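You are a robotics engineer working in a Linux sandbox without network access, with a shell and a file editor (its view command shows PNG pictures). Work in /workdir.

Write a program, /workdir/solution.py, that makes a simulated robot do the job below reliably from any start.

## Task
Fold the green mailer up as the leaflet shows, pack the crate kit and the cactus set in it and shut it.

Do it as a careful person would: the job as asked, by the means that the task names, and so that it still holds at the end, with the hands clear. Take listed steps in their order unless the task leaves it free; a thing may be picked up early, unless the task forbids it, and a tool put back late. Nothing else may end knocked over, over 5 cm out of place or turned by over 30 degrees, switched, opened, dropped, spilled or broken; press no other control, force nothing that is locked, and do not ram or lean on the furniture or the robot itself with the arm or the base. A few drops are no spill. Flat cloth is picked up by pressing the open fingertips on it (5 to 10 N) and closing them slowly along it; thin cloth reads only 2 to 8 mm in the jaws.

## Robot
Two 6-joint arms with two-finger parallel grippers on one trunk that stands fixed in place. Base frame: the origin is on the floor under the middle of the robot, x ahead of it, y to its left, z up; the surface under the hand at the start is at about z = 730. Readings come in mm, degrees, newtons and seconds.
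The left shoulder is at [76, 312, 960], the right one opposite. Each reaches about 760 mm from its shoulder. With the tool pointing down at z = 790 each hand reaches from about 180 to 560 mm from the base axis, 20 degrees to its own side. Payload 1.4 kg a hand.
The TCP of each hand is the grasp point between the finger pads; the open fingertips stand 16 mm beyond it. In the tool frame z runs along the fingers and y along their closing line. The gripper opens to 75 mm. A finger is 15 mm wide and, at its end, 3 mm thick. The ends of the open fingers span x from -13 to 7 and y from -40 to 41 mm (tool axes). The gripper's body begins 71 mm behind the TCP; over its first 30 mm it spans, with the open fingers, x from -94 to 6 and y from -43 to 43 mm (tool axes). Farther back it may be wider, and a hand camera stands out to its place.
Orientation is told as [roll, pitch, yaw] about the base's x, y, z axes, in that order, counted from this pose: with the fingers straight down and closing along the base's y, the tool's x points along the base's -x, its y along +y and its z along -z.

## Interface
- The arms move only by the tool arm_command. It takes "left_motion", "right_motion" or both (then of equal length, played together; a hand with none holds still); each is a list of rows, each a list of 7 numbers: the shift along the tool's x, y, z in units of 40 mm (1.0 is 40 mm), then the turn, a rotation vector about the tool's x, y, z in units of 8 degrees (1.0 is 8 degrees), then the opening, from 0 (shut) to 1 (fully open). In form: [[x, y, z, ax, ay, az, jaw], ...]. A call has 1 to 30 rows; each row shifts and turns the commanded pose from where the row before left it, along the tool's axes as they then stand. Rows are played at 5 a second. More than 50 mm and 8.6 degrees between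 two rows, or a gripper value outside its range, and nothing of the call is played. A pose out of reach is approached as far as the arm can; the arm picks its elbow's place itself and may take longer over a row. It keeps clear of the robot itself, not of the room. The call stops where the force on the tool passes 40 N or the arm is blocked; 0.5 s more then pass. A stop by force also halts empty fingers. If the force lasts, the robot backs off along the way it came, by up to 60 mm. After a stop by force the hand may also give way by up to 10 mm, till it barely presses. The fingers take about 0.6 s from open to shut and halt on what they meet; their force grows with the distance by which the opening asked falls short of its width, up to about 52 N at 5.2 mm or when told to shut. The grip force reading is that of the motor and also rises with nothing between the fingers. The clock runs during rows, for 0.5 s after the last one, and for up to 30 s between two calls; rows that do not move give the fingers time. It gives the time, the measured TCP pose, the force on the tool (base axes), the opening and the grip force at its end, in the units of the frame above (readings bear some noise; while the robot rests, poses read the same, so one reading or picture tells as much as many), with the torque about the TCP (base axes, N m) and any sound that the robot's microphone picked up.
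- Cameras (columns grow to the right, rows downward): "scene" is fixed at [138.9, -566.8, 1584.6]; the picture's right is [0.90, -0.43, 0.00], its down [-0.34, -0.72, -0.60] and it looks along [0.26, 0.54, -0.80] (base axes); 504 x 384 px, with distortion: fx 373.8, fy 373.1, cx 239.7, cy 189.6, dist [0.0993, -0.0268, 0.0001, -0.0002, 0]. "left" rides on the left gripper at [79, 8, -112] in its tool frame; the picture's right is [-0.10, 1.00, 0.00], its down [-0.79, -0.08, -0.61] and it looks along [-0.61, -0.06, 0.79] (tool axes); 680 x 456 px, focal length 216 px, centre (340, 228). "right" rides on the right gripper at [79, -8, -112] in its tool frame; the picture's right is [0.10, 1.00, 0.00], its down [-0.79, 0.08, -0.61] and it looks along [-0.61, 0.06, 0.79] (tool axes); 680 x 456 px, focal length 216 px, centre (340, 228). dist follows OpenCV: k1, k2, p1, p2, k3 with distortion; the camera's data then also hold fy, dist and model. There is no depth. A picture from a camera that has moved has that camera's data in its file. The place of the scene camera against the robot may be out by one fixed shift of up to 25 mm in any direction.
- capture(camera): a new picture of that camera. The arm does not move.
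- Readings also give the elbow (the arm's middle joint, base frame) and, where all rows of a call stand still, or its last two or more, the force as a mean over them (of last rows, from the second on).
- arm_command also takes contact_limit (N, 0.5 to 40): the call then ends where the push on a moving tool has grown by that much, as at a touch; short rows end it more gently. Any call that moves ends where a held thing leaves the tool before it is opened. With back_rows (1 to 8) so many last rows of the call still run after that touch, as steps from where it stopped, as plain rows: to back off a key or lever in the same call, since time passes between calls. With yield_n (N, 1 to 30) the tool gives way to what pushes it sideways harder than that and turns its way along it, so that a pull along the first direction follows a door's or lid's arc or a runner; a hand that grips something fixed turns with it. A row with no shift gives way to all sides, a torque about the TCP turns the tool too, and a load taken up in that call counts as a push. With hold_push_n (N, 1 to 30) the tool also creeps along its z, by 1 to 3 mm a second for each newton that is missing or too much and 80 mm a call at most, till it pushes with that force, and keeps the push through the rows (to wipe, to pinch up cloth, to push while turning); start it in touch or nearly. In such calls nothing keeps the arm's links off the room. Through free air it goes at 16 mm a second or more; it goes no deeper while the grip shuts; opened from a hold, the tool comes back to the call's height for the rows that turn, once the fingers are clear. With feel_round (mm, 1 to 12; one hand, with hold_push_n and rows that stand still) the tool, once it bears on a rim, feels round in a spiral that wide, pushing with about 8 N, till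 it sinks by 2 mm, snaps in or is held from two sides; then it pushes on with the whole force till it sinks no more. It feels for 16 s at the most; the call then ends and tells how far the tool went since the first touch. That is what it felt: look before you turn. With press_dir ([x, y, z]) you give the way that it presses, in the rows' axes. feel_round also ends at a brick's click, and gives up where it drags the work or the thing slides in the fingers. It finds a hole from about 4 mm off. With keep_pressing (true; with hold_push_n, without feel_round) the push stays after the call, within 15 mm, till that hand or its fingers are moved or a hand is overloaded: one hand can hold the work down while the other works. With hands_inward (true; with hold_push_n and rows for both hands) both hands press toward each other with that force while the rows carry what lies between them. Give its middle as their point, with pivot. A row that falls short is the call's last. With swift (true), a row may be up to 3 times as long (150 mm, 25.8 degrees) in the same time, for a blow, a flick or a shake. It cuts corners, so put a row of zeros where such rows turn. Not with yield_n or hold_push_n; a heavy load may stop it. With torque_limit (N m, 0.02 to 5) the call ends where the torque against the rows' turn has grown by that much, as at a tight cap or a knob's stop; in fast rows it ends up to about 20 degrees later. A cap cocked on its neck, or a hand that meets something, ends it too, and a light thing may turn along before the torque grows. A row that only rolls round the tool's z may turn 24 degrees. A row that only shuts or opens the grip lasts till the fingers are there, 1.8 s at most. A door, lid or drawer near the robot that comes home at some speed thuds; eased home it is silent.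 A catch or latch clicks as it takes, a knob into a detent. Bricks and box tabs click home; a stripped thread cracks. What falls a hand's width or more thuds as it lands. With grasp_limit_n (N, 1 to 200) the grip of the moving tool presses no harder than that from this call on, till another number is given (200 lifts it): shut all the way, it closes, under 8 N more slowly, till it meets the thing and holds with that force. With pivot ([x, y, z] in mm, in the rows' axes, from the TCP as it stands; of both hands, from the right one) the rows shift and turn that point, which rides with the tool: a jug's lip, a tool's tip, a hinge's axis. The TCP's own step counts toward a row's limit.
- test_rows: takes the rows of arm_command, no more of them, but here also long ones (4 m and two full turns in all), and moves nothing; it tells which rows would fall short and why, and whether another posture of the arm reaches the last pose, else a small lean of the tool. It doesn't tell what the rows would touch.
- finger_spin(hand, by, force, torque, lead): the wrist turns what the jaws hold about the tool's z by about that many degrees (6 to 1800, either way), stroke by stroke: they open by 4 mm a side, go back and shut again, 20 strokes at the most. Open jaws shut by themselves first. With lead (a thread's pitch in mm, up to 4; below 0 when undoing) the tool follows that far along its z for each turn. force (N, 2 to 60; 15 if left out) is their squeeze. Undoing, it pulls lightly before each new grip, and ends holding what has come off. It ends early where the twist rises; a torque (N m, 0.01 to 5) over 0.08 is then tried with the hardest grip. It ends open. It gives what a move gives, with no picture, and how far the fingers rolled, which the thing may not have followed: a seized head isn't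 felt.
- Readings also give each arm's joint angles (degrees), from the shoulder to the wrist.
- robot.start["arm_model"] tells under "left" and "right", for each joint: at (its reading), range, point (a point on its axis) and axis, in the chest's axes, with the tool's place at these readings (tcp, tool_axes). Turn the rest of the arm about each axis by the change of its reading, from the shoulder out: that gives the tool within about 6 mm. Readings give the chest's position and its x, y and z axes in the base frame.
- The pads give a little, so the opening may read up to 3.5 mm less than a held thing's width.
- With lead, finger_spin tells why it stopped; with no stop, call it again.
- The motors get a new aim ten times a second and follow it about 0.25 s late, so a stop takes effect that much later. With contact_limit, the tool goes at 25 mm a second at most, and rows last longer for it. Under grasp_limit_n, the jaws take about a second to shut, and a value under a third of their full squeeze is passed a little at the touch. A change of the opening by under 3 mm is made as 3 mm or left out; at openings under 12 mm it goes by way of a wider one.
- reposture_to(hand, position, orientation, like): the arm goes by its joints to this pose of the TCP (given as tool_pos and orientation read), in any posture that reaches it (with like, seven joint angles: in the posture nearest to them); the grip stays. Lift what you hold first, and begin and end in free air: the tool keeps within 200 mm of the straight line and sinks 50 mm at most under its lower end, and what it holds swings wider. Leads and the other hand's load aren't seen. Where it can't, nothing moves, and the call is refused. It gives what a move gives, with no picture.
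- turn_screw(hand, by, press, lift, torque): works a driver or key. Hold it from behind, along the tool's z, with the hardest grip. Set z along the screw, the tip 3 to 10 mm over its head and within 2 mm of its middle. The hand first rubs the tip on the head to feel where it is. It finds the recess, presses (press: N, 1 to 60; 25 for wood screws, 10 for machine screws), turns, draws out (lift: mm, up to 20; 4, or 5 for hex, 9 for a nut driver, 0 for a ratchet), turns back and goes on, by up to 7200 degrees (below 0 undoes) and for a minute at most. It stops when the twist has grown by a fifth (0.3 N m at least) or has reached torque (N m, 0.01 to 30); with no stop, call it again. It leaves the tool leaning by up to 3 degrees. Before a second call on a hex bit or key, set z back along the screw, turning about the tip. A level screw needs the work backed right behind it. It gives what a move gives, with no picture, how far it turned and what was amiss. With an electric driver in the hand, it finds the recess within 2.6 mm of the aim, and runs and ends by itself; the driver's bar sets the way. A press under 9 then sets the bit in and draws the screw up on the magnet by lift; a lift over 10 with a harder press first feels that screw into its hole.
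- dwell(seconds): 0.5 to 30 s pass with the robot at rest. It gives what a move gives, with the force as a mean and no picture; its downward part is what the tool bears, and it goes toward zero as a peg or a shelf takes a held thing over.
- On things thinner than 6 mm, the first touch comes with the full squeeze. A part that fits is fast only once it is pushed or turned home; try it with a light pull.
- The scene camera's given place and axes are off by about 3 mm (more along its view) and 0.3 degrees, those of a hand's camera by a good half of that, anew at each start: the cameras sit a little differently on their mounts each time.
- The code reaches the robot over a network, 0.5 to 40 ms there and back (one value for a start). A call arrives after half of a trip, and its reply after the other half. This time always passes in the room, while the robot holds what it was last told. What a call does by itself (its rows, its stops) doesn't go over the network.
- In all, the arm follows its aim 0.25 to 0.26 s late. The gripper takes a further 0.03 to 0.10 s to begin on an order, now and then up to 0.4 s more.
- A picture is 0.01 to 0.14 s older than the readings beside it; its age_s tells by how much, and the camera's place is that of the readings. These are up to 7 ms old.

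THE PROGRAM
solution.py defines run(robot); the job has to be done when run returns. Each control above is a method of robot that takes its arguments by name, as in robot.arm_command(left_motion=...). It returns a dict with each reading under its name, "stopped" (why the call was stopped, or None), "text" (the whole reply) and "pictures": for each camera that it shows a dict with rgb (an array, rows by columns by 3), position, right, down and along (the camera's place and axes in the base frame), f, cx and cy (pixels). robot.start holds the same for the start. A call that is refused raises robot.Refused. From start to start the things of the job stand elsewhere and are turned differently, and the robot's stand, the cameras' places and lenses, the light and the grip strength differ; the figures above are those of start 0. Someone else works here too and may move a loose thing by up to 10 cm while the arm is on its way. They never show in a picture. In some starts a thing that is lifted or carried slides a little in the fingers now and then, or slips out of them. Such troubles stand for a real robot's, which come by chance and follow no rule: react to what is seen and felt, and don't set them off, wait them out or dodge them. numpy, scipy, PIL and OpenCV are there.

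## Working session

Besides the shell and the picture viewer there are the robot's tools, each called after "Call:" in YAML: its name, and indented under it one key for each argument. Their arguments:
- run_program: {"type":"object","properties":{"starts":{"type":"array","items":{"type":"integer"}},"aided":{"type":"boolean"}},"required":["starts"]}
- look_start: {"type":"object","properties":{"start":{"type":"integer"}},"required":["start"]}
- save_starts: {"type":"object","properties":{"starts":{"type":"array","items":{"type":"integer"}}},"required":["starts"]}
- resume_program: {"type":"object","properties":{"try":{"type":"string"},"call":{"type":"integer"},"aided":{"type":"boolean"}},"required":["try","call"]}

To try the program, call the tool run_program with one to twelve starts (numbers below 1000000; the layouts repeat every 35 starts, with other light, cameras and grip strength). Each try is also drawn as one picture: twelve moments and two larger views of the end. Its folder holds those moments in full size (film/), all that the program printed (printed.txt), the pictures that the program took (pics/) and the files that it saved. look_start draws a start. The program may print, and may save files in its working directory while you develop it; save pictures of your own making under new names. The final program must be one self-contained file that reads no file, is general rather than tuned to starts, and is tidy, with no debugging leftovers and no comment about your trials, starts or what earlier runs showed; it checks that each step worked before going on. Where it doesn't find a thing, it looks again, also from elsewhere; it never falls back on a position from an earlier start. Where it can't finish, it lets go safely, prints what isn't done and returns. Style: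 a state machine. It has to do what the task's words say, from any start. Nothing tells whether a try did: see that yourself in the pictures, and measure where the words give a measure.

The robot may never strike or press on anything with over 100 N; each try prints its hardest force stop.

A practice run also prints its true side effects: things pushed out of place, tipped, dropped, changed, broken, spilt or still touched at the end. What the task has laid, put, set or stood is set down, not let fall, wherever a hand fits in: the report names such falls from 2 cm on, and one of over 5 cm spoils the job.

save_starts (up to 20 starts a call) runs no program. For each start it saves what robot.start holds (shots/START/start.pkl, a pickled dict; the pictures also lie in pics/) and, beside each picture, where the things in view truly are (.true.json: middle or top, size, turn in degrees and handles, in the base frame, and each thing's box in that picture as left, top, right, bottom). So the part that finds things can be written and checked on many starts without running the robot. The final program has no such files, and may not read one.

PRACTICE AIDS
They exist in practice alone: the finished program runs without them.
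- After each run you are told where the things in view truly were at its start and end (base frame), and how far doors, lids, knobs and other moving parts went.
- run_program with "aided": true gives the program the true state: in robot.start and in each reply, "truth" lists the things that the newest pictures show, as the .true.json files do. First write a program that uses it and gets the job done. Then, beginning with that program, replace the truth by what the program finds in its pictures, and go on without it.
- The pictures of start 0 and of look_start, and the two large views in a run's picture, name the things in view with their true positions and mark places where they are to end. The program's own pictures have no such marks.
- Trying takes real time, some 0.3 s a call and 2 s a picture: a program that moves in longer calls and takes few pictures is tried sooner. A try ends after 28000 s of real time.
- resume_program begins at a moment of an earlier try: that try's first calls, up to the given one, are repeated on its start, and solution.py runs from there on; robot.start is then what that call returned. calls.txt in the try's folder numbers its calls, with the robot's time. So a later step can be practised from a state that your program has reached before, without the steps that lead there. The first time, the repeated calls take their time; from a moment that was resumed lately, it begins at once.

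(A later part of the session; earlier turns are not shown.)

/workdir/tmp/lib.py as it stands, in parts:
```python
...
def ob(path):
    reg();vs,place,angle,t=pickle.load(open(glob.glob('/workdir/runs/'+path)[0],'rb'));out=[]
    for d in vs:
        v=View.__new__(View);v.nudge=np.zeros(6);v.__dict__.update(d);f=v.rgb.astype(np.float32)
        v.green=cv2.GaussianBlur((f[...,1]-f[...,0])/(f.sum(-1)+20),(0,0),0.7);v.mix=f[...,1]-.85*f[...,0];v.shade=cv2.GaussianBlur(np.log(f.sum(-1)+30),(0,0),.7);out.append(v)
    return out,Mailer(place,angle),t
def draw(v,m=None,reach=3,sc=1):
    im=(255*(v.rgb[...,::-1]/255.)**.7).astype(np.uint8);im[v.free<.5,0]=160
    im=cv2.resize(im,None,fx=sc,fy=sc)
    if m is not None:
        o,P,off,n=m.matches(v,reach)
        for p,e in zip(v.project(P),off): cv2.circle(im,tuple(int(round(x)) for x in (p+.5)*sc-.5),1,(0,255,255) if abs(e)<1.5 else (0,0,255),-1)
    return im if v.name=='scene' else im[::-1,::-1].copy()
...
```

```bash
cd /workdir && cat src/g_3.py src/g_4.py src/g_7.py
```

```text
    def let_go(self, hand):
        hand.go(hand.to(push=NO_PUSH, rows=2), hand.to(gap=44, rows=3), hand.back(55))
        self.box.angle["front"] = min(self.box.angle["front"], 89.5 if self.locked else 80)
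        hand.park(100)

    def lid_grip(self, hand, wall, lift=0.0, tip=0.0, **how):
        """A waypoint for fingers on both faces of the standing lid, with the back wall at this angle."""
        spot = hand.on("lid", 25, LID_V + 84, -CARD / 2, {"back": wall})[0]
        return hand.to(spot + lift * EZ, turn(EX, wall + tip + self.box.angle["lid"] - 90) @ lean(0, 42, 90), **how)

    def hold_lid(self, hand, wall=86):
        """Takes the standing lid from above and stands the back wall nearly upright on the table."""
        R = turn(EX, 6) @ lean(0, 42, 90)
        spot = hand.on("lid", 25, LID_V + 84, -CARD / 2)[0] + 8 * EY
        hand.go(*hand.travel(spot - 85 * R[:, 2], R, OPEN, 200), hand.to(spot, speed=15), free=True)
        hand.go(self.lid_grip(hand, wall, speed=8), hand.to(gap=0, rows=6), hand.to(push=(0, 0, -4), rows=3), grasp_limit_n=200)
        self.holder, self.box.angle["back"] = hand, wall
        rep("lid", hand)
        self.check_grip(hand, "lid")

    def leave_lid(self, hand):
        R = turn(EX, 6) @ lean(0, 42, 90)
        hand.go(hand.to(push=NO_PUSH, rows=2), hand.to(gap=OPEN, rows=3), hand.to(hand.where() - 85 * R[:, 2] + 8 * EY, R, speed=15))
        hand.park()

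    def fold_ear(self, side, end):
        actor, holder = self.pair(side)
        name = "%s %s ear" % (side, end)
        if end == "back":
            self.hold_lid(holder)
        else:
            self.hold_wall(holder, 38)
        self.hover(actor, {"back": (65, 95)})
        self.push_ear(actor, name)
        actor.park()
        (self.leave_lid if end == "back" else self.let_go)(holder)

    def push_ear(self, hand, name):
        """Pushes an ear round its crease with the shut fingers, and holds it until the crease has set."""
        back = "back" in name
        top = 157 if back else 144

        def contact(angle, load=0.0, shift=(0, 0, 0), **how):
            spot, inward = hand.on(name, EAR_U + 34, 60 if back else -67, 5, {name: angle})
            R = turn(EZ, np.interp(angle, (0, 90, 150), (10, -25, -46))) @ lean(0, 52) if back else lean(0, 44, 90)
            spot[2] = 16 if back else 19
            return hand.to(spot + shift, R, 0, load * inward, **how)

        first = self.box.angle[name] - 25
        away = vec(55, 5, 30) if back else vec(20, -5, 55)
        hand.go(*hand.rise(70), contact(first, shift=away, speed=20), contact(first, speed=12))
        for t in (*np.arange(first + 35, top - 10, 25), top):
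            if hand.follow([contact(t, 1.5, speed=8)], 6, 2) > 12:
                break
        else:
            self.rig.wait(12)
        rep("%.0f" % t, hand)
        self.box.angle[name] = 0.6 * t
        hand.ease()
        hand.go(*[contact(a, speed=10) for a in np.linspace(t - 25, min(t - 30, 70), 3)],
                contact(min(t - 30, 70), shift=(40, 0, 35), speed=15))

    def hover(self, hand, ranges):
        """Looks at the mailer from over the hand's own side of it."""
        hand.go(*hand.travel(vec(175, -10, 90), lean(10, 28), 0, 90), free=True)
        return self.observe([hand.side], ranges, 10)

    @staticmethod
    def under_side(hand, angle, reach=108, shift=(0, 0, 0), **how):
        """A waypoint for the shut fingers under the side panel at this angle, so far from its crease."""
        outer = hand.side + " outer"
        spot = hand.on(outer, HALF_U + reach, -3, 5, {outer: angle})[0]
        return hand.to(spot + shift, lean(28, np.interp(angle, (30, 90), (50, 40))), 0, **how)

    def raise_side(self, side):
        """Lifts the mailer by its lid to get the fingers under the side panel, and bends that up."""
        actor, holder = self.pair(side)
        under, self.heard = partial(self.under_side, actor), self.rig.clicks
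        self.hold_lid(holder, 85)
        self.hover(actor, {"back": (60, 95)})
        actor.go(under(0, 150, (0, 0, 50), speed=20), free=True)
        self.set_down = holder, [self.lid_grip(holder, 85, speed=8)]
        holder.go(self.lid_grip(holder, 86, 54, 3, push=NO_PUSH, speed=8))
        self.rig.settle(holder.side, within=2)
        actor.go(under(0, 145, (0, 0, 20), speed=12), under(0, 108, (0, 0, 18), speed=10), under(0, 108, (0, 0, 46), speed=8))
        self.rig.move(**{side: [under(30, rows=8)], holder.side: [self.lid_grip(holder, 84, 8, rows=8)]})
        self.rig.settle(holder.side, within=2)
        self.set_down = None
        holder.go(self.lid_grip(holder, 84, push=(0, 0, -4), rows=4))
        actor.go(*[under(t, speed=12) for t in (45, 60, 78)], actor.to(rows=10))
        rep("raised", actor, holder)
        actor.go(*[under(t, speed=15) for t in (60, 45, 30)], under(28, 160, speed=15))
        self.box.angle[side + " outer"] = 40
        actor.park()
        holder.go(self.lid_grip(holder, 89, speed=4), holder.to(rows=5))
        self.leave_lid(holder)

    def curled(self, side):
        """Whether the last pictures show the side panel rolled before and sprung open, rather than straight."""
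        shapes = [Mailer(self.box.place, {**self.box.angle, side + " top": top, side + " inner": inner}) for top, inner in ((2, 2), (44, 68))]
        straight, rolled = (shape.scan(self.views, side + " outer", 10, 92) for shape in shapes)
        self.box.angle = shapes[int(rolled > straight)].angle
        return rolled > straight

    def roll_side(self, side):
        """Rolls the raised side panel over the ears and pinches it till its tab is in the slot."""
        actor, holder = self.pair(side)
        outer, top, inner = (side + part for part in (" outer", " top", " inner"))
        under, again = partial(self.under_side, actor), self.curled(side)
        first = dict(self.box.angle)

        def over(angle, **how):
            roll = np.interp(angle, (0, 60, 90, 120, 150), (40, 27, 25, 19, 10))
            spot, inward = actor.on(inner, INNER_U + 42, -3, np.interp(angle, (60, 130), (4, 0)),
                                    {outer: 90, top: min(angle, 90), inner: max(0, angle - 90)})
            outside = 84 if again else np.interp(angle, (0, 45, 90, 130), (80, 94, 93, 87))
            push = inward * np.interp(angle, (90, 140), (1.5, 0)) - EX * again * np.interp(angle, (110, 146), (2.5, 0))
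            return actor.to(spot, lean(33, roll), max(0.0, (outside - spot[0]) / cos(roll)), push, finger=-1, **how)

        if first["back"] < 77:
            self.hold_lid(holder, 89)
            self.leave_lid(holder)
        self.hold_wall(holder, 38, SIDELONG)
        if not again:
            low = max(first[outer] - 15, 10)
            actor.go(*actor.rise(110), under(low, 160, (25, 0, 20), joints=True), under(low, 150, speed=15), under(low, speed=10),
                     *[under(t, speed=12) for t in (30, 45, 60, 75, 88) if t > min(first[outer], 80)])
            self.box.angle.update({outer: 80, top: 5, inner: 5})
            angles = (15, 40, 65, 90, 110, 130, 146)
        else:
            actor.go(*actor.rise(110), actor.to(vec(190, -3, 70), lean(28, 45), OPEN, finger=1, joints=True),
                     *[actor.to(vec(u, -3, w), finger=1, speed=12) for u, w in ((165, 40), (135, 26), (96, 38))], over(90, speed=6))
            self.box.angle[outer] = 86
            angles = (110, 130, 146)
        rep("up", actor, holder)
        self.observe([side], {outer: (75 if again else 0, 95), "back": (65, 95)}, 6)
        if self.box.angle[outer] < 60:
            raise Trouble("the %s wall did not rise" % side)
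        actor.go(*[over(t, speed=8) for t in angles])
        self.box.angle.update({outer: 52, top: 44, inner: 68})
        rep("over", actor, holder, finger=-1)
        if not self.lock_tab(actor):
            raise Trouble("the %s tab is not in its slot" % side)
        self.box.angle.update({name: 89.5 for name in (outer, side + " front ear", side + " back ear")})
        self.box.angle.update({top: 84, inner: 96, "front": 88, "back": 88})
        self.locked.add(side)
        actor.park()
        self.let_go(holder)

    def lock_tab(self, hand):
        """Pinches the doubled wall, its tab riding over the base, rocks the hand to hook the tab into its slot, and
        presses the wall's top; tells whether the tab has clicked home."""
        def pinch(w, roll, gap, **how):
            return hand.to(vec(75, -3, w), lean(33, roll), gap, finger=-1, shut=True, **how)

        hand.go(hand.to(vec(53, -3, 18), lean(33, -7), 37, NO_PUSH, finger=-1, speed=4))
        hand.go(pinch(20, -7, 15, rows=8), pinch(20, 0, 10, rows=4), grasp_limit_n=25)
        rep("shut", hand, finger=-1)
        hooked = hand.arm.gap < 13
        for press in (14, 20) * hooked:
            if self.rig.clicks > self.heard:
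                break
            hand.go(hand.to(push=(0, 0, -press), rows=3), pinch(18, -16, 20, rows=8), pinch(18, 0, 10, rows=6))
            rep("rocked", hand, finger=-1)
        hand.go(hand.to(push=NO_PUSH, rows=2), hand.to(gap=30, rows=3), hand.to(vec(80, -25, 85), lean(33, 10), 36, speed=12), free=True)
        rep("left", hand)
        R = lean(10, 4, 90)
        for u in (78, 73, 83) * hooked:
            if self.rig.clicks > self.heard:
                break
            hand.go(hand.to(vec(u, -4, 85), R, 0, speed=15), hand.to(vec(u, -2, 70), speed=8), free=True)
            self.rig.settle(hand.side)
            hand.go(hand.to(vec(u, -2, 61), speed=4), hand.to(push=bear(R, 22), rows=6), hand.to(rows=2))
            rep("pressed", hand)
            hand.go(hand.to(push=NO_PUSH, rows=4), hand.to(vec(u, -4, 85), speed=10))
        return self.rig.clicks > self.heard

    def shift_to(self, goal):
        """Slides the mailer to a place, unless it stands there: by its front wall or, once the tuck hangs over that, by a side."""
        def room(hand):
            hands = [Hand(self.rig, hand.side, Mailer(place)) for place in (self.box.place, goal)]
            if by_side:
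                return min(self.side_grip(there)[2] for there in hands)
            return min(hand.arm.reach(way.tip, way.R) for way in (self.wall_grip(there, 15) for there in hands))

        off, by_side = self.box.place - goal, self.box.angle["tuck"] > 30
        if abs(off[0] - 2) < 17 and abs(off[1]) < 18 and abs(wrap(off[2])) < 7:
            return
        self.left.park()
        self.right.park()
        hand = max((self.left, self.right), key=room)
        if by_side:
            spot = self.hold_side(hand, 0)
        else:
            self.take_wall(hand, 15)
        self.box.place = goal.copy()
        hand.go(hand.to(spot + EZ, speed=8) if by_side else self.wall_grip(hand, 15, 0, EZ, speed=8), free=True)
        self.rig.settle(hand.side, within=1.5)
        (self.leave_side if by_side else self.let_go)(hand)
        self.survey({})

    def survey(self, ranges):
        """With the hands away: finds the mailer and the creases named in `ranges`, from elsewhere if need be."""
        if self.observe(["left", "right", "scene"], ranges) < LIKELY:
            self.look_around()
            if self.observe(["left", "right", "scene"], ranges) < LIKELY:
                raise Trouble("the mailer is not in sight")

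    def stand_clear(self):
        """Sets down and lets go of whatever is held, and takes both hands away, the one that holds the mailer last."""
        def attempt(hand, move):
            try:
                move()
            except self.mishaps:
                self.rig.halt(hand.side)

        for side in HANDS:
            self.rig.halt(side)
        (carrier, ways), self.set_down = self.set_down or (None, ()), None
        if carrier and carrier.arm.gap > 0.8:
            attempt(carrier, lambda: carrier.go(*ways))
        for hand in sorted((self.left, self.right), key=lambda hand: hand is self.holder):
            if not hand.parked():
                attempt(hand, lambda: hand.go(Way(jaw=min(1.0, (hand.arm.gap + 32) / OPEN), rows=5)))
                for _ in range(3):
                    attempt(hand, lambda: hand.go(hand.back(28)))
                attempt(hand, lambda: hand.go(*hand.rise(130)))
                attempt(hand, lambda: hand.park(0))

    def states(self):
        def folded(name, least):
            return lambda: self.box.angle[name] > least

        walls, lid = {"back": (60, 95), "front": (60, 92)}, {"lid": (-15, 25)}
        states = [State("find the blank", self.find), State("clear the way", self.clear_way),
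                  State("slide the blank into place", lambda: self.bring(self.flat_place), {}),
                  State("fold the front wall", self.fold_front, {"front": (0, 105)}, folded("front", 72), 7),
                  State("fold the back wall", self.fold_back, {"back": (-5, 105), "front": (50, 95), "lid": (-10, 30)},
                        lambda: self.back_set and self.box.angle["back"] > 70)]
        for side, end in (("right", "back"), ("left", "back"), ("left", "front"), ("right", "front")):
            name = "%s %s ear" % (side, end)
            states.append(State("fold the " + name, partial(self.fold_ear, side, end), {**walls, name: (-70, 115)}, folded(name, 76)))
        for side in ("right", "left"):
            outer = {side + " outer": (0, 95), **walls}
            states.append(State("raise the %s side" % side, partial(self.raise_side, side), outer, folded(side + " outer", 22)))
            states.append(State("roll the %s side" % side, partial(self.roll_side, side),
                                outer, lambda side=side: side in self.locked))
        for pack in self.packs:
            states.append(State("pack the " + pack.name, partial(self.stow, pack), {}, lambda pack=pack: pack in self.packed, 5, False))
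        states.append(State("fold the tuck", self.fold_tuck, {"tuck": (-15, 90), **lid}, folded("tuck", 40)))
        for side in ("right", "left"):
            name = side + " wing"
            states.append(State("fold the " + name, partial(self.fold_wing, side), {name: (-15, 120), **lid}, folded(name, 84)))
        return states + [State("shut the lid", self.shut_lid, {"lid": (0, 94), "tuck": (20, 98)}, folded("lid", 82))]

    def pass_through(self, state):
        """Acts, looks, and acts again until the state's work is seen to be done; gives what went wrong, or None."""
        trouble, lost = None, False
        for attempt in range(state.tries):
            try:
                if lost:
                    self.survey(state.ranges)
                    if state.worked and state.worked():
                        return None
                if state.at_home and self.box.angle["back"] > 70 and self.box.angle["lid"] < 18:
                    self.shift_to(self.home)
                if state.ranges is not None and len(self.locked) < 2:
                    self.keep_clear()
                state.action()
                if state.worked is None:
                    return None
                self.survey({k: span for k, span in state.ranges.items() if k.split()[0] not in self.locked or "wing" in k})
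                if state.worked():
                    return None
                trouble, lost = "the card does not stay folded", False
            except self.mishaps as mishap:
                trouble, lost = str(mishap), state.ranges is not None
                mishap_note(mishap)
                self.stand_clear()
            save("r%d" % self.rig.robot.n, self, "RETRY " + trouble)
        return trouble

    def work(self, first=0, last=99):
        states = self.states()
        for number, state in list(enumerate(states))[first:last]:
            save("s%d" % number, self, state.name)
            trouble = self.pass_through(state)
            if trouble:
                print("Not done: %s (%s)." % ("; ".join(s.name for s in states[number:]), trouble))
                log("GAVE UP")
                return
        save("end", self, "END")
        print("The mailer is packed and shut.")
```

```bash
cd /workdir && sed -n '/CK s6/,$p' runs/088_start229/log.txt | cut -c1-260 | head -60
```

```text
CK s6 fold the left back ear call 170 t 399 04:42 cpu 30
172 lid r:(26,53,142) e(2,-1,-1) F(1,2,6) g2 :: Lbe=-1 Rbe=95 |404,-2,-89
174 seen l 0.48 [405.1 -11.1 -89.6] B~86 ::  |404,-2,-89
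183 157 l:(51,29,15) e(-0,-1,-1) F(1,-1,1) g0 :: Lbe=157 |404,-3,-89
193 seen lrs 0.94 [406.5 -12.1 -89.9] F~76 B~85 Lbe~94 ::  |404,-3,-89
CK s7 fold the left front ear call 193 t 461 04:44 cpu 40
198 took r:(40,-56,28) e(1,-1,-1) F(-1,-0,-0) g2 :: F=76 B=84 Lbe=94 |408,-3,-89
201 seen l 0.95 [403.4 -12.5 -90.1] B~83 :: F=86 |404,-3,-89
211 144 l:(57,-28,18) e(1,-4,-1) F(0,2,-0) g0 :: Lfe=149 |407,-4,-90
221 seen lrs 0.88 [409.1 -13.3 -90.7] F~82 B~82 Lfe~86 ::  |407,-3,-89
CK s8 fold the right front ear call 221 t 520 04:46 cpu 45
225 took l:(40,-52,28) e(1,-0,-1) F(-0,0,0) g2 :: F=82 Lfe=89 |412,-3,-89
228 seen r 0.94 [407.  -10.6 -90.9] B~81 :: F=86 B=82 |408,-3,-89
237 144 r:(58,-27,17) e(2,-3,-3) F(1,3,-1) g0 :: Rfe=147 |411,-2,-88
247 seen lrs 0.89 [412.6 -12.8 -90.1] F~83 B~81 Rfe~86 :: Rfe=88 |411,-3,-89
CK s9 raise the right side call 247 t 577 04:48 cpu 49
249 lid l:(25,56,142) e(0,-0,-1) F(0,2,7) g2 :: F=84 B=85 |412,-3,-89
251 seen r 0.91 [410.2 -10.6 -90.1] B~85 ::  |412,-3,-89
261 raised r:(112,-4,106) e(-0,-1,-0) F(-1,1,-1) g0 l:(22,47,133) e(-3,-12,-9) F(-0,-3,1) g2 :: lid=62 tuck=13 Ro=2 |338,0,-89 tilt 59
271 seen lrs 0.64 [315.5  -5.6 -89.6] F~82 B~75 Ro~0 ::  |316,3,-88
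CK r271 RETRY the card does not stay folded call 271 t 629 04:51 cpu 80
273 took l:(12,-47,30) e(-4,5,2) F(1,-0,1) g0 :: B=89 lid=38 tuck=1 Lw=-0 |343,-99,-74
MISHAP the fingers missed the front wall ['shift_to', 'take_wall', 'check_grip']
CK r282 RETRY the fingers missed the front wall call 282 t 676 04:52 cpu 80
285 seen lrs 0.68 [ 337.7 -105.3  -74.6] F~83 B~92 lid~3 Ro~-1 ::  |343,-99,-74
288 took r:(15,-51,30) e(-0,1,1) F(1,0,-0) g0 :: B=91 tuck=-1 |326,0,-90
MISHAP the fingers missed the front wall ['shift_to', 'take_wall', 'check_grip']
CK r297 RETRY the fingers missed the front wall call 297 t 712 04:53 cpu 96
300 seen lrs 0.68 [324.5  -8.4 -91.5] F~82 B~91 Rbe~99 Ro~0 ::  |326,0,-90
   # 304 ["right hand out of reach, approached as far as the arm can: row 1 (row 1: the arm would meet the robot's body; short by 37.0 mm and 8.0 degrees)"]
MISHAP a pose is out of reach ['shift_to', 'take_wall', 'settle']
CK r315 RETRY a pose is out of reach call 315 t 741 04:53 cpu 104
GAVE UP raise the right side
```

```bash
cd /workdir && cat src/dev.py | head -120; sed -n '250,263p' runs/088_start229/calls.txt | cut -c1-260; ls runs/088_start229/film runs/088_start229/pics | tail -32 | tr '\n' ' '
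```

```text
# ======================= dev helpers
import pickle, time, os, json
np.set_printoptions(precision=1,suppress=True,linewidth=200)
LOGF=None;DRY=False;JOB=None
def log(*a):
    global LOGF
    if DRY: return
    if LOGF is None: LOGF=open('log.txt','a')
    print(*[f'{x:.2f}' if isinstance(x,float) else x for x in a],file=LOGF,flush=True)
SHORT={'front wall':('F','front'),'back wall':('B','back'),'lid':('lid','lid'),'tuck flap':('tuck','tuck')}
for s_,c_ in(('left','L'),('right','R')):
    SHORT.update({s_+' '+a:(c_+b,s_+' '+c) for a,b,c in(('front ear','fe','front ear'),('back ear','be','back ear'),('outer wall','o','outer'),('wall top','t','top'),('inner wall','i','inner'),('lid wing','w','wing'))})
class Spy:
    def __init__(s,robot,n=0):
        s.robot=robot;s.n=n;s.start=robot.start;s.Refused=robot.Refused;s.truth={};s.told={};s.last='';s.fresh={};s.t=0;s.take(robot.start)
    def take(s,r):
        s.t=r.get('t',s.t)
        if r.get('truth'):
            s.fresh={t['name']:t for t in r['truth']};s.truth.update(s.fresh)
    def __getattr__(s,k):
        f=getattr(s.robot,k)
        def g(**kw):
            old=s.fresh;r=f(**kw);s.n+=1;s.take(r)
            if k=='capture' and s.last=='capture': s.fresh={**old,**s.fresh}
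            s.last=k
            if k=='arm_command':
                ex=[l[:150] for l in r['text'].split('\n') if not l.startswith(('left_','right_','chest','t:')) and 'joints allow' not in l and 'stops so far' not in l]
                if ex: log('   #',s.n,ex)
            return r
        return g
    def now(s): return {v[1]:s.truth['green mailer '+k]['now'] for k,v in SHORT.items() if 'green mailer '+k in s.truth}
    def angles(s):
        o=' '.join(f"{v[0]}={s.fresh['green mailer '+k]['now']:.0f}" for k,v in SHORT.items() if 'green mailer '+k in s.fresh and abs(s.fresh['green mailer '+k]['now']-s.told.get(k,0))>1.5)
        s.told.update({k:s.fresh['green mailer '+k]['now'] for k,v in SHORT.items() if v[0]+'=' in o})
        m=s.fresh.get('green mailer')
        return o+(f" |{m['centre'][0]:.0f},{m['centre'][1]:.0f},{m['yaw']:.0f}"+(f" tilt {m['tilt']}" if m['tilt'] else '') if m else '')
def reg():
    import sys,types
    m=types.ModuleType('sol');m.__dict__.update(globals());sys.modules['sol']=m
    for v in list(globals().values()):
        if isinstance(v,type) and v.__module__==__name__: v.__module__='sol'
def save(name,job,tag=''):
    if DRY: return
    reg();r=job.rig.robot;job.rig.robot=None;m=job.mishaps;job.mishaps=None;v=job.views;job.views=[]
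    pickle.dump((job,r.n),open(f'ck_{name}.pkl','wb'));job.rig.robot=r;job.mishaps=m;job.views=v
    if r.t>1650: raise SystemError('too long')
    log('CK',name,tag,'call',r.n,'t',int(r.t),time.strftime('%H:%M'),'cpu',int(time.process_time()))
def load(path,robot):
    global JOB
    reg();JOB,n=pickle.load(open('/workdir/runs/'+path,'rb'))
    JOB.rig.robot=Spy(robot,n);JOB.mishaps=(Trouble,robot.Refused);return JOB
def new(robot):
    global JOB
    JOB=Job(Spy(robot));return JOB
def note(*a,views=None,job=None,quiet=False,ranges=()):
    if DRY: return
    spy=JOB.rig.robot;t=spy.now()
    if views:
        b=JOB.box;reg()
        pickle.dump(([{k:x for k,x in v.__dict__.items() if k not in('green','mix','arm','shade')} for v in views],b.place,b.angle,t),open(f'ob_{spy.n:03d}.pkl','wb'))
    if quiet: return
    if job:
        b=job.box;fr=[v for k,v in SHORT.items() if 'green mailer '+k in spy.fresh]
        log(spy.n,*a,b.place,' '.join(f'{v[0]}~{b.angle[v[1]]:.0f}' for v in SHORT.values() if v[1] in ranges or v in fr and abs(b.angle[v[1]]-t[v[1]])>4),'::',spy.angles())
    else: log(spy.n,*a)
def rep(tag,*hs,finger=0):
    if DRY: return
    f=lambda x:'('+','.join(f'{v:.0f}' for v in x)+')'
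    log(JOB.rig.robot.n,tag,*[f"{h.side[0]}:{f(h.where(finger))} e{f(h.flip*(h.box.R.T@(h.arm.pose()[0]-h.arm.aim()[0])))} F{f(h.flip*(h.box.R.T@h.arm.force))} g{h.arm.gap:.0f}" for h in hs],'::',JOB.rig.robot.angles())
def mishap_note(e):
    import traceback
    if DRY: raise e
    log('MISHAP',str(e)[:150],[x.name for x in traceback.extract_tb(e.__traceback__)[1:] if x.name not in('go','move','send','plan')][-3:])
def cheat(job):
    if not DRY: job.box.angle.update(job.rig.robot.now())
def guard(f):
    def run(robot):
        try: f(robot)
        except Exception as e:
            if DRY: raise
            import traceback;log('EXC',repr(e)[:200],[f'{x.name}:{x.line[:50]}' for x in traceback.extract_tb(e.__traceback__)[1:] if x.name not in('go','move','send')][-3:])
    return run
def drift(job,tag=''):
    rig=job.rig;Q={s:[] for s in HANDS};A=rig.arm
    for sg in (1,-1):
        rig.send({s:[A[s].row_to(A[s].q_aim+sg*d) for d in (1.2,2.5,2.5,1.2,0,0)] for s in HANDS})
        for s in HANDS: Q[s].append(A[s].q.copy());A[s].way[:]=-sg
    f=lambda x:' '.join(f'{v:.2f}' for v in x)
    log('drift',tag,*[f"{s[0]}: {f(np.mean(Q[s],0)-A[s].q_aim)} half {f((Q[s][0]-Q[s][1])/2)}" for s in HANDS])
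def auto(robot,*paths):
    """loads the checkpoint that fits the resumed moment"""
    reg();best=[]
    for p in paths:
        j,n=pickle.load(open('/workdir/runs/'+p,'rb'));r=j.rig.reply;s=robot.start
        best.append((sum(np.abs(np.array(r[k+'_joint angles'])-s[k+'_joint angles']).sum() for k in HANDS)*10+abs(r['t']-s['t'])*.2,p))
    p=min(best)[1];log('LOAD',p,min(best)[0]);return load(p,robot)
250 594.2 s arm_command
251 594.2 s capture
252 596.0 s arm_command
253 598.0 s arm_command
254 598.7 s arm_command
255 601.5 s arm_command
256 603.6 s arm_command
257 604.4 s arm_command
258 605.1 s arm_command
259 605.8 s arm_command
260 607.2 s arm_command
261 611.5 s arm_command
262 614.3 s arm_command
263 617.8 s arm_command
258_right.json 258_right.png 259_scene.json 259_scene.png 266_right.json 266_right.png 284_left.json 284_left.png 285_right.json 285_right.png 286_scene.json 286_scene.png 290_right.json 290_right.png 309_left.json 309_left.png 310_right.json 310_right.png 311_scene.json 311_scene.png 324_left.json 324_left.png 325_right.json 325_right.png 326_scene.json 326_scene.png 340_left.json 340_left.png 341_right.json 341_right.png 342_scene.json 342_scene.png 
```

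```bash
cd /workdir && grep -h "raised" runs/08[0-8]_start*/log.txt | cut -c1-200 | awk '{print $NF, $(NF-1)}' | sort | uniq -c | sort -rn | grep tilt; grep -c raised runs/08[0-8]_start*/log.txt | awk -F: '{s+=$2} END {print s}'; grep "raised" runs/088_start*/log.txt | cut -c10-220
```

```text
     24 1 tilt
     10 3 tilt
      8 2 tilt
      7 5 tilt
      6 4 tilt
      4 6 tilt
      1 59 tilt
69
start212/log.txt:259 raised r:(116,-5,100) e(4,-1,-5) F(1,-0,-2) g0 l:(30,60,144) e(5,2,0) F(2,0,5) g2 :: Ro=65 Rt=8 Ri=7 |414,13,-88 tilt 1
start212/log.txt:302 raised l:(116,-4,103) e(4,-0,-3) F(0,0,-1) g0 r:(29,61,142) e(4,2,-2) F(1,-0,5) g2 :: B=90 Lo=66 Lt=7 Li=6 |428,8,-89 tilt 3
start216/log.txt:270 raised r:(115,-6,102) e(3,-2,-3) F(0,0,-1) g0 l:(29,58,142) e(4,0,-3) F(1,1,3) g2 :: B=89 Ro=67 Rt=8 Ri=7 |425,4,-93 tilt 2
start216/log.txt:357 raised l:(115,-2,102) e(2,2,-3) F(0,-0,-1) g0 r:(28,60,142) e(3,2,-2) F(2,0,4) g2 :: B=90 Lo=66 Lt=8 Li=7 |426,-13,-91 tilt 3
start219/log.txt:269 raised r:(116,-4,102) e(4,-1,-3) F(1,-0,-1) g0 l:(30,60,142) e(6,2,-2) F(1,-0,6) g2 :: B=89 Ro=64 Rt=7 Ri=6 |428,5,-89 tilt 2
start219/log.txt:325 raised l:(116,-5,103) e(4,-1,-2) F(0,-1,-1) g0 r:(28,61,149) e(3,3,5) F(1,0,5) g2 :: B=89 Lo=66 Lt=8 Li=7 |432,-6,-91 tilt 3
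start221/log.txt:301 raised r:(116,-4,102) e(4,-0,-3) F(1,-0,-1) g0 l:(30,49,139) e(5,-0,-4) F(2,1,3) g2 :: lid=12 Ro=66 Rt=8 Ri=7 |409,11,-89 tilt 3
start221/log.txt:341 raised l:(122,-2,101) e(9,2,-5) F(3,1,-1) g0 r:(27,50,141) e(3,-1,-3) F(1,-1,5) g2 :: B=89 Lo=62 Lt=8 Li=7 |416,7,-89 tilt 5
start223/log.txt:308 raised r:(114,-5,103) e(3,-2,-3) F(-0,-0,-2) g0 l:(31,60,144) e(6,3,-0) F(3,0,5) g2 :: B=88 Ro=65 Rt=8 Ri=7 |430,16,-89 tilt 1
start223/log.txt:362 raised l:(116,-4,102) e(4,-0,-3) F(2,1,-2) g0 r:(29,58,143) e(3,1,-1) F(1,2,4) g2 :: B=90 Lo=67 Lt=7 Li=6 |426,10,-89 tilt 2
start229/log.txt:261 raised r:(112,-4,106) e(-0,-1,-0) F(-1,1,-1) g0 l:(22,47,133) e(-3,-12,-9) F(-0,-3,1) g2 :: lid=62 tuck=13 Ro=2 |338,0,-89 tilt 59
start232/log.txt:258 raised r:(115,-4,104) e(3,-1,-2) F(1,-0,-2) g0 l:(29,61,143) e(4,2,0) F(2,-0,5) g2 :: B=88 Ro=67 Rt=8 Ri=7 |418,-20,-91 tilt 2
start232/log.txt:311 raised l:(115,-3,104) e(3,-1,-2) F(1,0,-2) g0 r:(28,61,143) e(2,2,0) F(2,-1,6) g2 :: B=90 Lo=67 Lt=7 Li=6 |417,-16,-92 tilt 4
start240/log.txt:267 raised r:(116,-4,103) e(4,-1,-3) F(1,0,-2) g0 l:(31,54,140) e(6,0,-4) F(1,1,4) g2 :: B=88 Ro=64 Rt=8 Ri=7 |413,-2,-89 tilt 3
start240/log.txt:313 raised l:(115,-3,102) e(3,-0,-4) F(2,1,-2) g0 r:(28,54,142) e(3,1,-2) F(1,1,5) g2 :: B=90 Lo=67 Lt=7 Li=6 |430,-8,-90 tilt 4
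start241/log.txt:250 raised r:(115,-4,101) e(3,-0,-4) F(0,-2,-1) g0 l:(30,59,142) e(5,2,-1) F(3,-0,5) g2 :: B=90 Ro=66 Rt=8 Ri=7 |433,-5,-89 tilt 2
start241/log.txt:306 raised l:(115,-2,104) e(3,1,-1) F(1,1,-1) g0 r:(29,59,142) e(4,1,-2) F(1,1,7) g2 :: B=90 Lfe=87 Lo=66 Lt=7 Li=7 |416,-1,-90 tilt 3
start242/log.txt:245 raised r:(120,-4,99) e(7,-0,-5) F(3,-2,-2) g0 l:(30,58,142) e(5,2,-2) F(1,0,6) g2 :: B=90 Ro=62 Rt=8 Ri=7 |392,-6,-90 tilt 2
start242/log.txt:319 raised l:(115,-5,102) e(3,-1,-3) F(0,1,-1) g0 r:(29,57,143) e(4,1,-0) F(2,1,6) g2 :: Lo=66 Lt=8 Li=7 |397,-14,-91 tilt 1
start244/log.txt:297 raised r:(116,-5,102) e(3,-1,-3) F(1,1,-1) g0 l:(30,61,143) e(5,2,-0) F(1,2,7) g2 :: B=88 Ro=65 Rt=7 Ri=6 |432,7,-90 tilt 2
start244/log.txt:356 raised l:(115,-2,104) e(3,1,-1) F(1,0,-1) g0 r:(28,62,143) e(3,3,-1) F(-0,3,7) g2 :: B=90 Lo=67 Lt=7 Li=6 |426,-2,-90 tilt 4
```

```bash
cd /workdir && ls runs/088_start229/film; cat film.py | head -30; cat tmp/lib.py | head -40
```

```text
00_0s.png
01_30s.png
02_64s.png
03_86s.png
04_140s.png
05_212s.png
06_284s.png
07_400s.png
08_521s.png
09_612s.png
10_677s.png
11_742s.png
#!/usr/bin/env python3
"""film.py RUN idx.. : film moments -> tmp/a.png"""
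import sys,glob,cv2,numpy as np
run=sorted(glob.glob('/workdir/runs/'+sys.argv[1]+'*'))[-1];fs=sorted(glob.glob(run+'/film/*.png'))
ims=[cv2.imread(fs[int(n)]) for n in sys.argv[2:]];print(ims[0].shape)
cv2.imwrite('/workdir/tmp/a.png',np.hstack([cv2.resize((255*(i/255.)**.75).astype(np.uint8),None,fx=min(1,1400/len(ims)/i.shape[1]),fy=min(1,1400/len(ims)/i.shape[1]),interpolation=cv2.INTER_AREA) for i in ims]))
import sys,types,glob
exec(open('/workdir/solution.py').read().split('@guard')[0])
exec(open('/workdir/src/dry_dev.py').read())
class Fake:
    start={};Refused=Exception
def start(n):
    st=pickle.load(open(f'/workdir/shots/{n}/start.pkl','rb'));arms={s:Arm(st,s) for s in HANDS};tr={}
    for f in glob.glob(f'/workdir/shots/{n}/**/*.true.json',recursive=True):
        d=json.load(open(f));d=d['things'] if isinstance(d,dict) else d
        tr.update({t['name']:t for t in d})
    return st,arms,{k:View(k,p,arms) for k,p in st['pictures'].items()},tr
def ob(path):
    reg();vs,place,angle,t=pickle.load(open(glob.glob('/workdir/runs/'+path)[0],'rb'));out=[]
    for d in vs:
        v=View.__new__(View);v.nudge=np.zeros(6);v.__dict__.update(d);f=v.rgb.astype(np.float32)
        v.green=cv2.GaussianBlur((f[...,1]-f[...,0])/(f.sum(-1)+20),(0,0),0.7);v.mix=f[...,1]-.85*f[...,0];v.shade=cv2.GaussianBlur(np.log(f.sum(-1)+30),(0,0),.7);out.append(v)
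    return out,Mailer(place,angle),t
def draw(v,m=None,reach=3,sc=1):
    im=(255*(v.rgb[...,::-1]/255.)**.7).astype(np.uint8);im[v.free<.5,0]=160
    im=cv2.resize(im,None,fx=sc,fy=sc)
    if m is not None:
        o,P,off,n=m.matches(v,reach)
        for p,e in zip(v.project(P),off): cv2.circle(im,tuple(int(round(x)) for x in (p+.5)*sc-.5),1,(0,255,255) if abs(e)<1.5 else (0,0,255),-1)
    return im if v.name=='scene' else im[::-1,::-1].copy()
def mont(ims,c,name='a',size=None):
    h,w=size or ims[0].shape[:2];ims=[cv2.resize(i,(w,h),interpolation=cv2.INTER_AREA) for i in ims]
    while len(ims)%c: ims.append(ims[0]*0)
    cv2.imwrite(f'/workdir/tmp/{name}.png',np.vstack([np.hstack(ims[k:k+c]) for k in range(0,len(ims),c)]))

def job(n=0,place=(405,-10,-90)):
    f=Fake();f.start=start(n)[0];j=Job(f);j.box.place=vec(*place);return j
def rch(h,spot,R):
    w=h.to(vec(*spot),R);return round(h.arm.reach(w.tip,w.R))
```

```bash
cd /workdir && python3 -c "
import cv2,numpy as np
a=cv2.imread('runs/088_start229/film/09_612s.png');print(a.shape)
b=cv2.imread('runs/088_start229/pics/266_right.png')
g=lambda i:(255*(i/255.)**.7).astype(np.uint8)
h=a.shape[0];b=cv2.resize(b[::-1,::-1],(int(680*h/456),h))
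cv2.imwrite('tmp/a.png',np.hstack([g(a),g(b)]))"; sed -n '/CK s9/,/CK s10/p' runs/088_start229/log.txt | head -3; grep -n "heard\|slip\|slid" runs/088_start229/printed.txt runs/088_start229/log.txt | head
```

```text
(400, 640, 3)
CK s9 raise the right side call 247 t 577 04:48 cpu 49
249 lid l:(25,56,142) e(0,-0,-1) F(0,2,7) g2 :: F=84 B=85 |412,-3,-89
251 seen r 0.91 [410.2 -10.6 -90.1] B~85 ::  |412,-3,-89
runs/088_start229/log.txt:12:CK s2 slide the blank into place call 58 t 97 04:32 cpu 9
```

View /workdir/tmp/a.png

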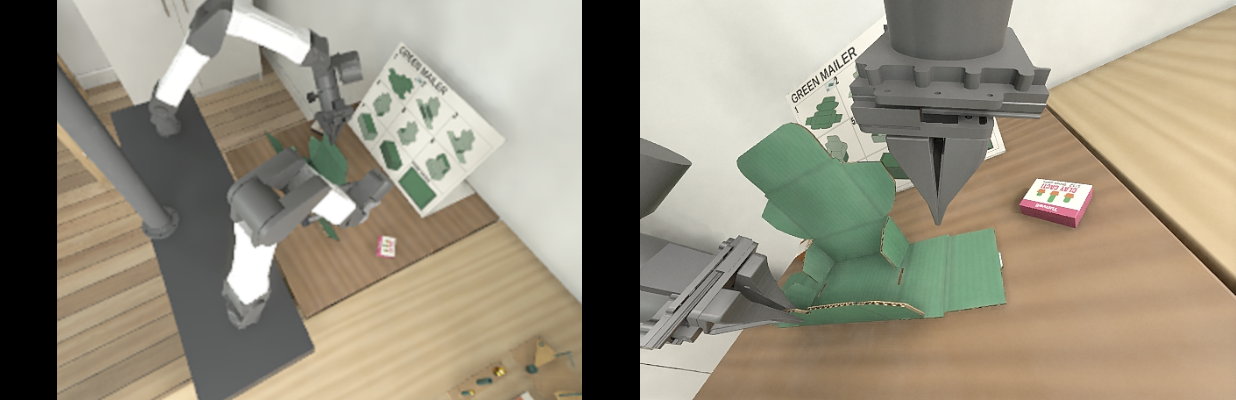

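```bash
cd /workdir && sed -n '/CK s4/,$p' runs/088_start221/log.txt | cut -c1-230 | grep -v "^CK s[5-8]" | head -80
```

```text
CK s4 fold the back wall call 125 t 252 04:36 cpu 19
130 took l:(26,-49,28) e(0,-3,-1) F(0,-1,2) g2 :: F=93 |351,10,-92
MISHAP the fingers missed the lid ['fold_back', 'raise_back', 'check_grip']
CK r150 RETRY the fingers missed the lid call 150 t 300 04:38 cpu 21
153 seen lrs 0.90 [349.7   6.5 -92.1] F~87 B~-0 lid~-0 ::  |354,8,-92
156 took l:(26,-51,31) e(-1,-1,2) F(-0,-0,-1) g2 :: F=87 |357,7,-92
160 handed r:(67,167,55) e(5,10,-5) F(-0,0,-2) g2 l:(23,-59,30) e(-2,0,3) F(1,-4,4) g2 :: F=84 Lo=3 Rw=12 |388,1,-86 tilt 14
161 released r:(63,159,58) e(1,2,-1) F(0,-0,-0) g2 l:(21,10,51) e(2,1,0) F(-1,-1,1) g75 :: F=81 Ro=-2 Rw=9 |378,-2,-84 tilt 13
165 up r:(75,60,106) e(13,13,-11) F(3,5,-0) g3 l:(15,-7,3) e(-5,-4,-3) F(-1,-6,19) g74 :: B=66 lid=22 Lo=1 Lw=-8 Ro=-0 |366,-15,-83
169 lid l:(15,43,171) e(-1,-2,-0) F(-0,-0,1) g2 :: B=54 lid=16 Lw=-1 Ro=2 Rw=0 |360,10,-90 tilt 17
177 first l:(9,-69,82) e(-6,-1,5) F(-1,0,4) g2 :: B=136 Rw=4 |408,-1,-90
179 deep [45. 12. 36.] l:(10,-71,79) e(-5,-2,2) F(0,-0,4) g2 r:(47,9,35) e(0,-3,-1) F(-0,2,6) g0 :: B=140 lid=12 Rbe=-6 Ro=0 |408,-1,-90
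180 held l:(10,-73,78) e(-5,-4,1) F(-0,-1,3) g2 r:(47,7,33) e(0,-5,-3) F(-1,2,6) g0 :: B=142 lid=10 Rbe=-12 |408,-1,-90
190 seen lrs 0.94 [401.5   3.8 -90.1] F~79 B~79 lid~10 ::  |405,4,-90
192 lid l:(26,45,141) e(0,0,-2) F(-1,2,5) g2 :: B=85 Rbe=-1 |407,4,-90
194 seen r 0.88 [399.1   4.9 -89.7] B~85 ::  |407,4,-90
203 157 r:(53,30,14) e(1,1,-1) F(2,-1,1) g0 :: Rbe=153 |406,4,-90
213 seen lrs 0.94 [402.4   3.9 -90. ] F~79 B~85 Rbe~93 ::  |406,4,-90
215 lid r:(26,44,139) e(1,-0,-4) F(-0,1,4) g2 :: Rbe=91 |408,4,-90
217 seen l 0.87 [400.8   3.1 -90.1] B~86 ::  |407,4,-90
226 157 l:(53,29,13) e(1,0,-3) F(0,-0,1) g0 :: Lbe=155 |406,4,-90
236 seen lrs 0.94 [402.7   3.2 -90.3] F~79 B~86 Lbe~90 ::  |406,4,-90
240 took r:(40,-53,28) e(1,-0,-1) F(-0,-0,0) g2 :: F=79 Lbe=92 |409,3,-90
243 seen l 0.94 [401.2   1.4 -90.3] B~84 :: F=86 |408,3,-90
251 144 l:(56,-27,18) e(0,-3,-1) F(0,1,-1) g0 :: Lfe=145 |409,2,-91
261 seen lrs 0.92 [404.8   2.6 -91. ] F~80 B~84 Lfe~81 :: Lfe=86 |409,3,-91
264 took l:(38,-52,28) e(0,1,-1) F(-0,1,-0) g2 :: F=80 B=82 |414,4,-91
267 seen r 0.94 [402.7   4.9 -91. ] B~82 Lfe~81 :: F=86 |411,4,-91
275 144 r:(56,-27,19) e(1,-4,-1) F(0,1,-1) g0 :: Rfe=150 |412,5,-90
285 seen lrs 0.93 [407.9   3.3 -90.4] F~81 B~82 Lfe~81 Rfe~90 :: Rfe=90 |412,4,-90
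CK s9 raise the right side call 285 t 650 04:51 cpu 48
287 lid l:(26,46,139) e(1,-1,-4) F(-0,1,3) g2 :: F=82 B=84 |412,4,-90
289 seen r 0.86 [403.9   4.9 -90.2] B~84 Lfe~81 ::  |412,4,-90
301 raised r:(116,-4,102) e(4,-0,-3) F(1,-0,-1) g0 l:(30,49,139) e(5,-0,-4) F(2,1,3) g2 :: lid=12 Ro=66 Rt=8 Ri=7 |409,11,-89 tilt 3
311 seen lrs 0.92 [404.1   7.3 -89.4] F~81 B~85 Lfe~81 Ro~33 :: Ro=32 Rt=1 Ri=1 |409,8,-89
CK s10 roll the right side call 311 t 702 04:53 cpu 52
313 took l:(39,-54,42) e(-0,1,-0) F(2,-1,1) g3 :: lid=10 |413,8,-89
316 up r:(97,-4,106) e(3,-2,-3) F(2,1,-2) g0 l:(40,-53,41) e(3,-1,-2) F(1,0,6) g3 :: F=86 Ro=81 Rt=5 Ri=4 |412,8,-89
317 seen r 0.94 [405.3   9.2 -89.6] B~83 Lfe~81 Ro~80 ::  |412,8,-89
318 over r:(52,-0,30) e(1,3,4) F(1,-1,2) g36 l:(38,-56,41) e(3,-1,-2) F(-1,-0,6) g3 :: Ro=90 Rt=91 Ri=50 |412,9,-89
320 shut r:(77,2,26) e(2,5,5) F(-0,1,2) g8 :: Rbe=90 Rt=64 Ri=116 |412,9,-89
   # 321 ['heard: click']
321 rocked r:(78,-2,19) e(2,1,1) F(-0,2,12) g9 :: B=88 Rt=84 Ri=97 |412,9,-89
322 left r:(78,-25,86) e(-1,-1,1) F(-1,2,-0) g36 ::  |412,9,-89 tilt 1
330 seen lrs 0.92 [406.9   7.6 -89.1] F~87 B~88 Lfe~81 ::  |412,9,-89
CK s11 raise the left side call 330 t 752 04:55 cpu 56
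332 lid r:(25,44,141) e(-1,-3,-1) F(-1,2,4) g2 :: F=88 |412,9,-89 tilt 2
334 seen l 0.80 [408.6   8.3 -88.9] B~87 Lfe~81 ::  |412,9,-89 tilt 2
341 raised l:(122,-2,101) e(9,2,-5) F(3,1,-1) g0 r:(27,50,141) e(3,-1,-3) F(1,-1,5) g2 :: B=89 Lo=62 Lt=8 Li=7 |416,7,-89 tilt 5
351 seen lrs 0.91 [411.7   6.2 -89.1] F~88 B~90 Lfe~81 Lo~31 :: Lo=31 Lt=1 Li=1 |416,7,-89
CK s12 roll the left side call 351 t 800 04:57 cpu 60
353 took r:(39,-50,42) e(-0,2,-0) F(0,-0,0) g3 ::  |420,7,-89 tilt 1
356 up l:(118,2,96) e(23,4,-13) F(7,-1,-1) g0 r:(41,-50,42) e(4,-0,-3) F(2,1,6) g3 :: Lo=65 Lt=5 Li=4 |421,4,-91 tilt 2
357 seen l 0.72 [411.5  -0.3 -90.6] B~90 Lfe~81 Lo~64 ::  |421,4,-91 tilt 2
358 over l:(45,19,59) e(-7,22,32) F(7,-8,17) g37 r:(54,-42,41) e(22,8,-3) F(3,1,7) g3 :: Lfe=131 Lo=73 Lt=83 Li=27 Lw=1 |432,-19,-95
360 shut l:(52,22,60) e(-27,25,40) F(-0,-4,14) g0 :: Lfe=117 Lo=70 Lt=86 Li=24 |433,-18,-95
361 rocked l:(54,15,52) e(-26,18,34) F(1,-5,26) g0 :: Lt=82 Li=29 |433,-18,-95
362 rocked l:(54,14,49) e(-26,17,31) F(0,-6,29) g0 :: lid=8 |433,-18,-95
363 left l:(82,-22,85) e(2,3,0) F(0,0,-1) g36 :: Lfe=84 Lo=46 Lt=56 Li=16 |427,-8,-92 tilt 3
368 pressed l:(78,-3,56) e(0,-1,-5) F(2,-0,20) g0 :: Lfe=86 Lo=42 Lt=94 Li=25 |432,-8,-93 tilt 1
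374 pressed l:(72,-2,56) e(0,-0,-6) F(1,-0,22) g0 :: Lfe=93 Lo=47 Lt=90 Li=27 |430,-8,-93
379 pressed l:(81,-3,55) e(-2,-2,-7) F(0,1,19) g0 :: Lfe=89 Lo=38 Lt=96 Li=24 |428,-7,-93
MISHAP the left tab is not in its slot ['roll_side']
CK r396 RETRY the left tab is not in its slot call 396 t 891 05:01 cpu 64
399 seen lrs 0.88 [422.2  -7.  -92.5] F~87 B~89 Lo~39 Lt~44 Li~68 :: Lt=55 Li=15 |427,-6,-92
404 took r:(17,-51,27) e(1,-2,-2) F(1,-0,0) g2 :: Lfe=86 |428,-6,-93 tilt 1
414 seen lrs 0.89 [403.    1.8 -90.9] Lfe~81 Lt~44 Li~68 ::  |407,2,-91
416 took r:(40,-52,42) e(0,-0,-1) F(0,-1,1) g3 ::  |409,2,-91 tilt 1
419 up l:(73,-2,49) e(12,1,-3) F(7,0,-1) g58 r:(40,-53,41) e(3,-2,-3) F(2,0,7) g3 :: Lo=63 Lt=1 Li=85 |409,2,-91 tilt 3
420 seen l 0.64 [398.3   1.6 -91.8] B~90 Lfe~81 Lo~86 Lt~44 Li~68 ::  |409,2,-91 tilt 3
421 over l:(45,20,49) e(5,22,19) F(14,-5,9) g58 r:(50,-41,42) e(12,5,-2) F(8,1,11) g3 :: Lo=52 Lt=16 |418,-9,-94 tilt 2
423 shut l:(54,19,32) e(4,21,12) F(-0,2,1) g57 :: F=86 Lo=42 Lt=43 Li=78 |422,-9,-92 tilt 3
424 left l:(84,-24,79) e(4,1,-6) F(-1,4,-5) g56 :: F=91 B=87 lid=2 Lfe=88 Lo=65 Lt=6 Li=73 |394,21,-87 tilt 11
MISHAP the left tab is not in its slot ['roll_side']
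CK r440 RETRY the left tab is not in its slot call 440 t 964 05:04 cpu 70
443 seen lrs 0.91 [388.   14.8 -87.3] F~89 B~88 Lfe~81 Lo~38 Lt~44 Li~68 :: Lfe=86 Lo=38 Lt=24 Li=47 |393,16,-87
447 took r:(39,-49,43) e(1,-1,-0) F(-0,0,1) g3 :: lid=8 Rt=82 |393,16,-87
449 up l:(74,1,49) e(14,3,-3) F(9,1,0) g59 r:(41,-53,43) e(2,-2,-1) F(2,2,5) g3 :: F=89 Lo=59 Lt=3 Li=91 |393,14,-88 tilt 2
450 seen l 0.55 [384.4  11.8 -88.9] B~91 Lfe~81 Lo~82 Lt~44 Li~68 :: lid=9 |393,14,-88 tilt 2
451 over l:(43,22,51) e(4,25,21) F(17,-5,9) g58 r:(52,-42,43) e(15,6,-0) F(9,-1,11) g3 :: F=87 Lo=48 Lt=17 |404,0,-91 tilt 3
```

```bash
cd /workdir && cat > tmp/o.py <<'EOF'
import sys;sys.path.insert(0,'/workdir/tmp')
from lib import *
# o.py RUN ob:view[:x0,y0,x1,y1] ...
ims=[]
for a in sys.argv[2:]:
    p=a.split(':');vs,m,t=ob(sys.argv[1]+'*/ob_%03d.pkl'%int(p[0]));v=vs[int(p[1])]
    im=draw(v)
    if len(p)>2:
        x0,y0,x1,y1=map(int,p[2].split(','));im=im[y0:y1,x0:x1]
    ims.append(cv2.resize(im,None,fx=460/im.shape[0],fy=460/im.shape[0],interpolation=cv2.INTER_CUBIC))
cv2.imwrite('/workdir/tmp/a.png',np.hstack(ims))
EOF
python3 tmp/o.py 088_start221 334:0 357:0
```

```text
(no output)
```

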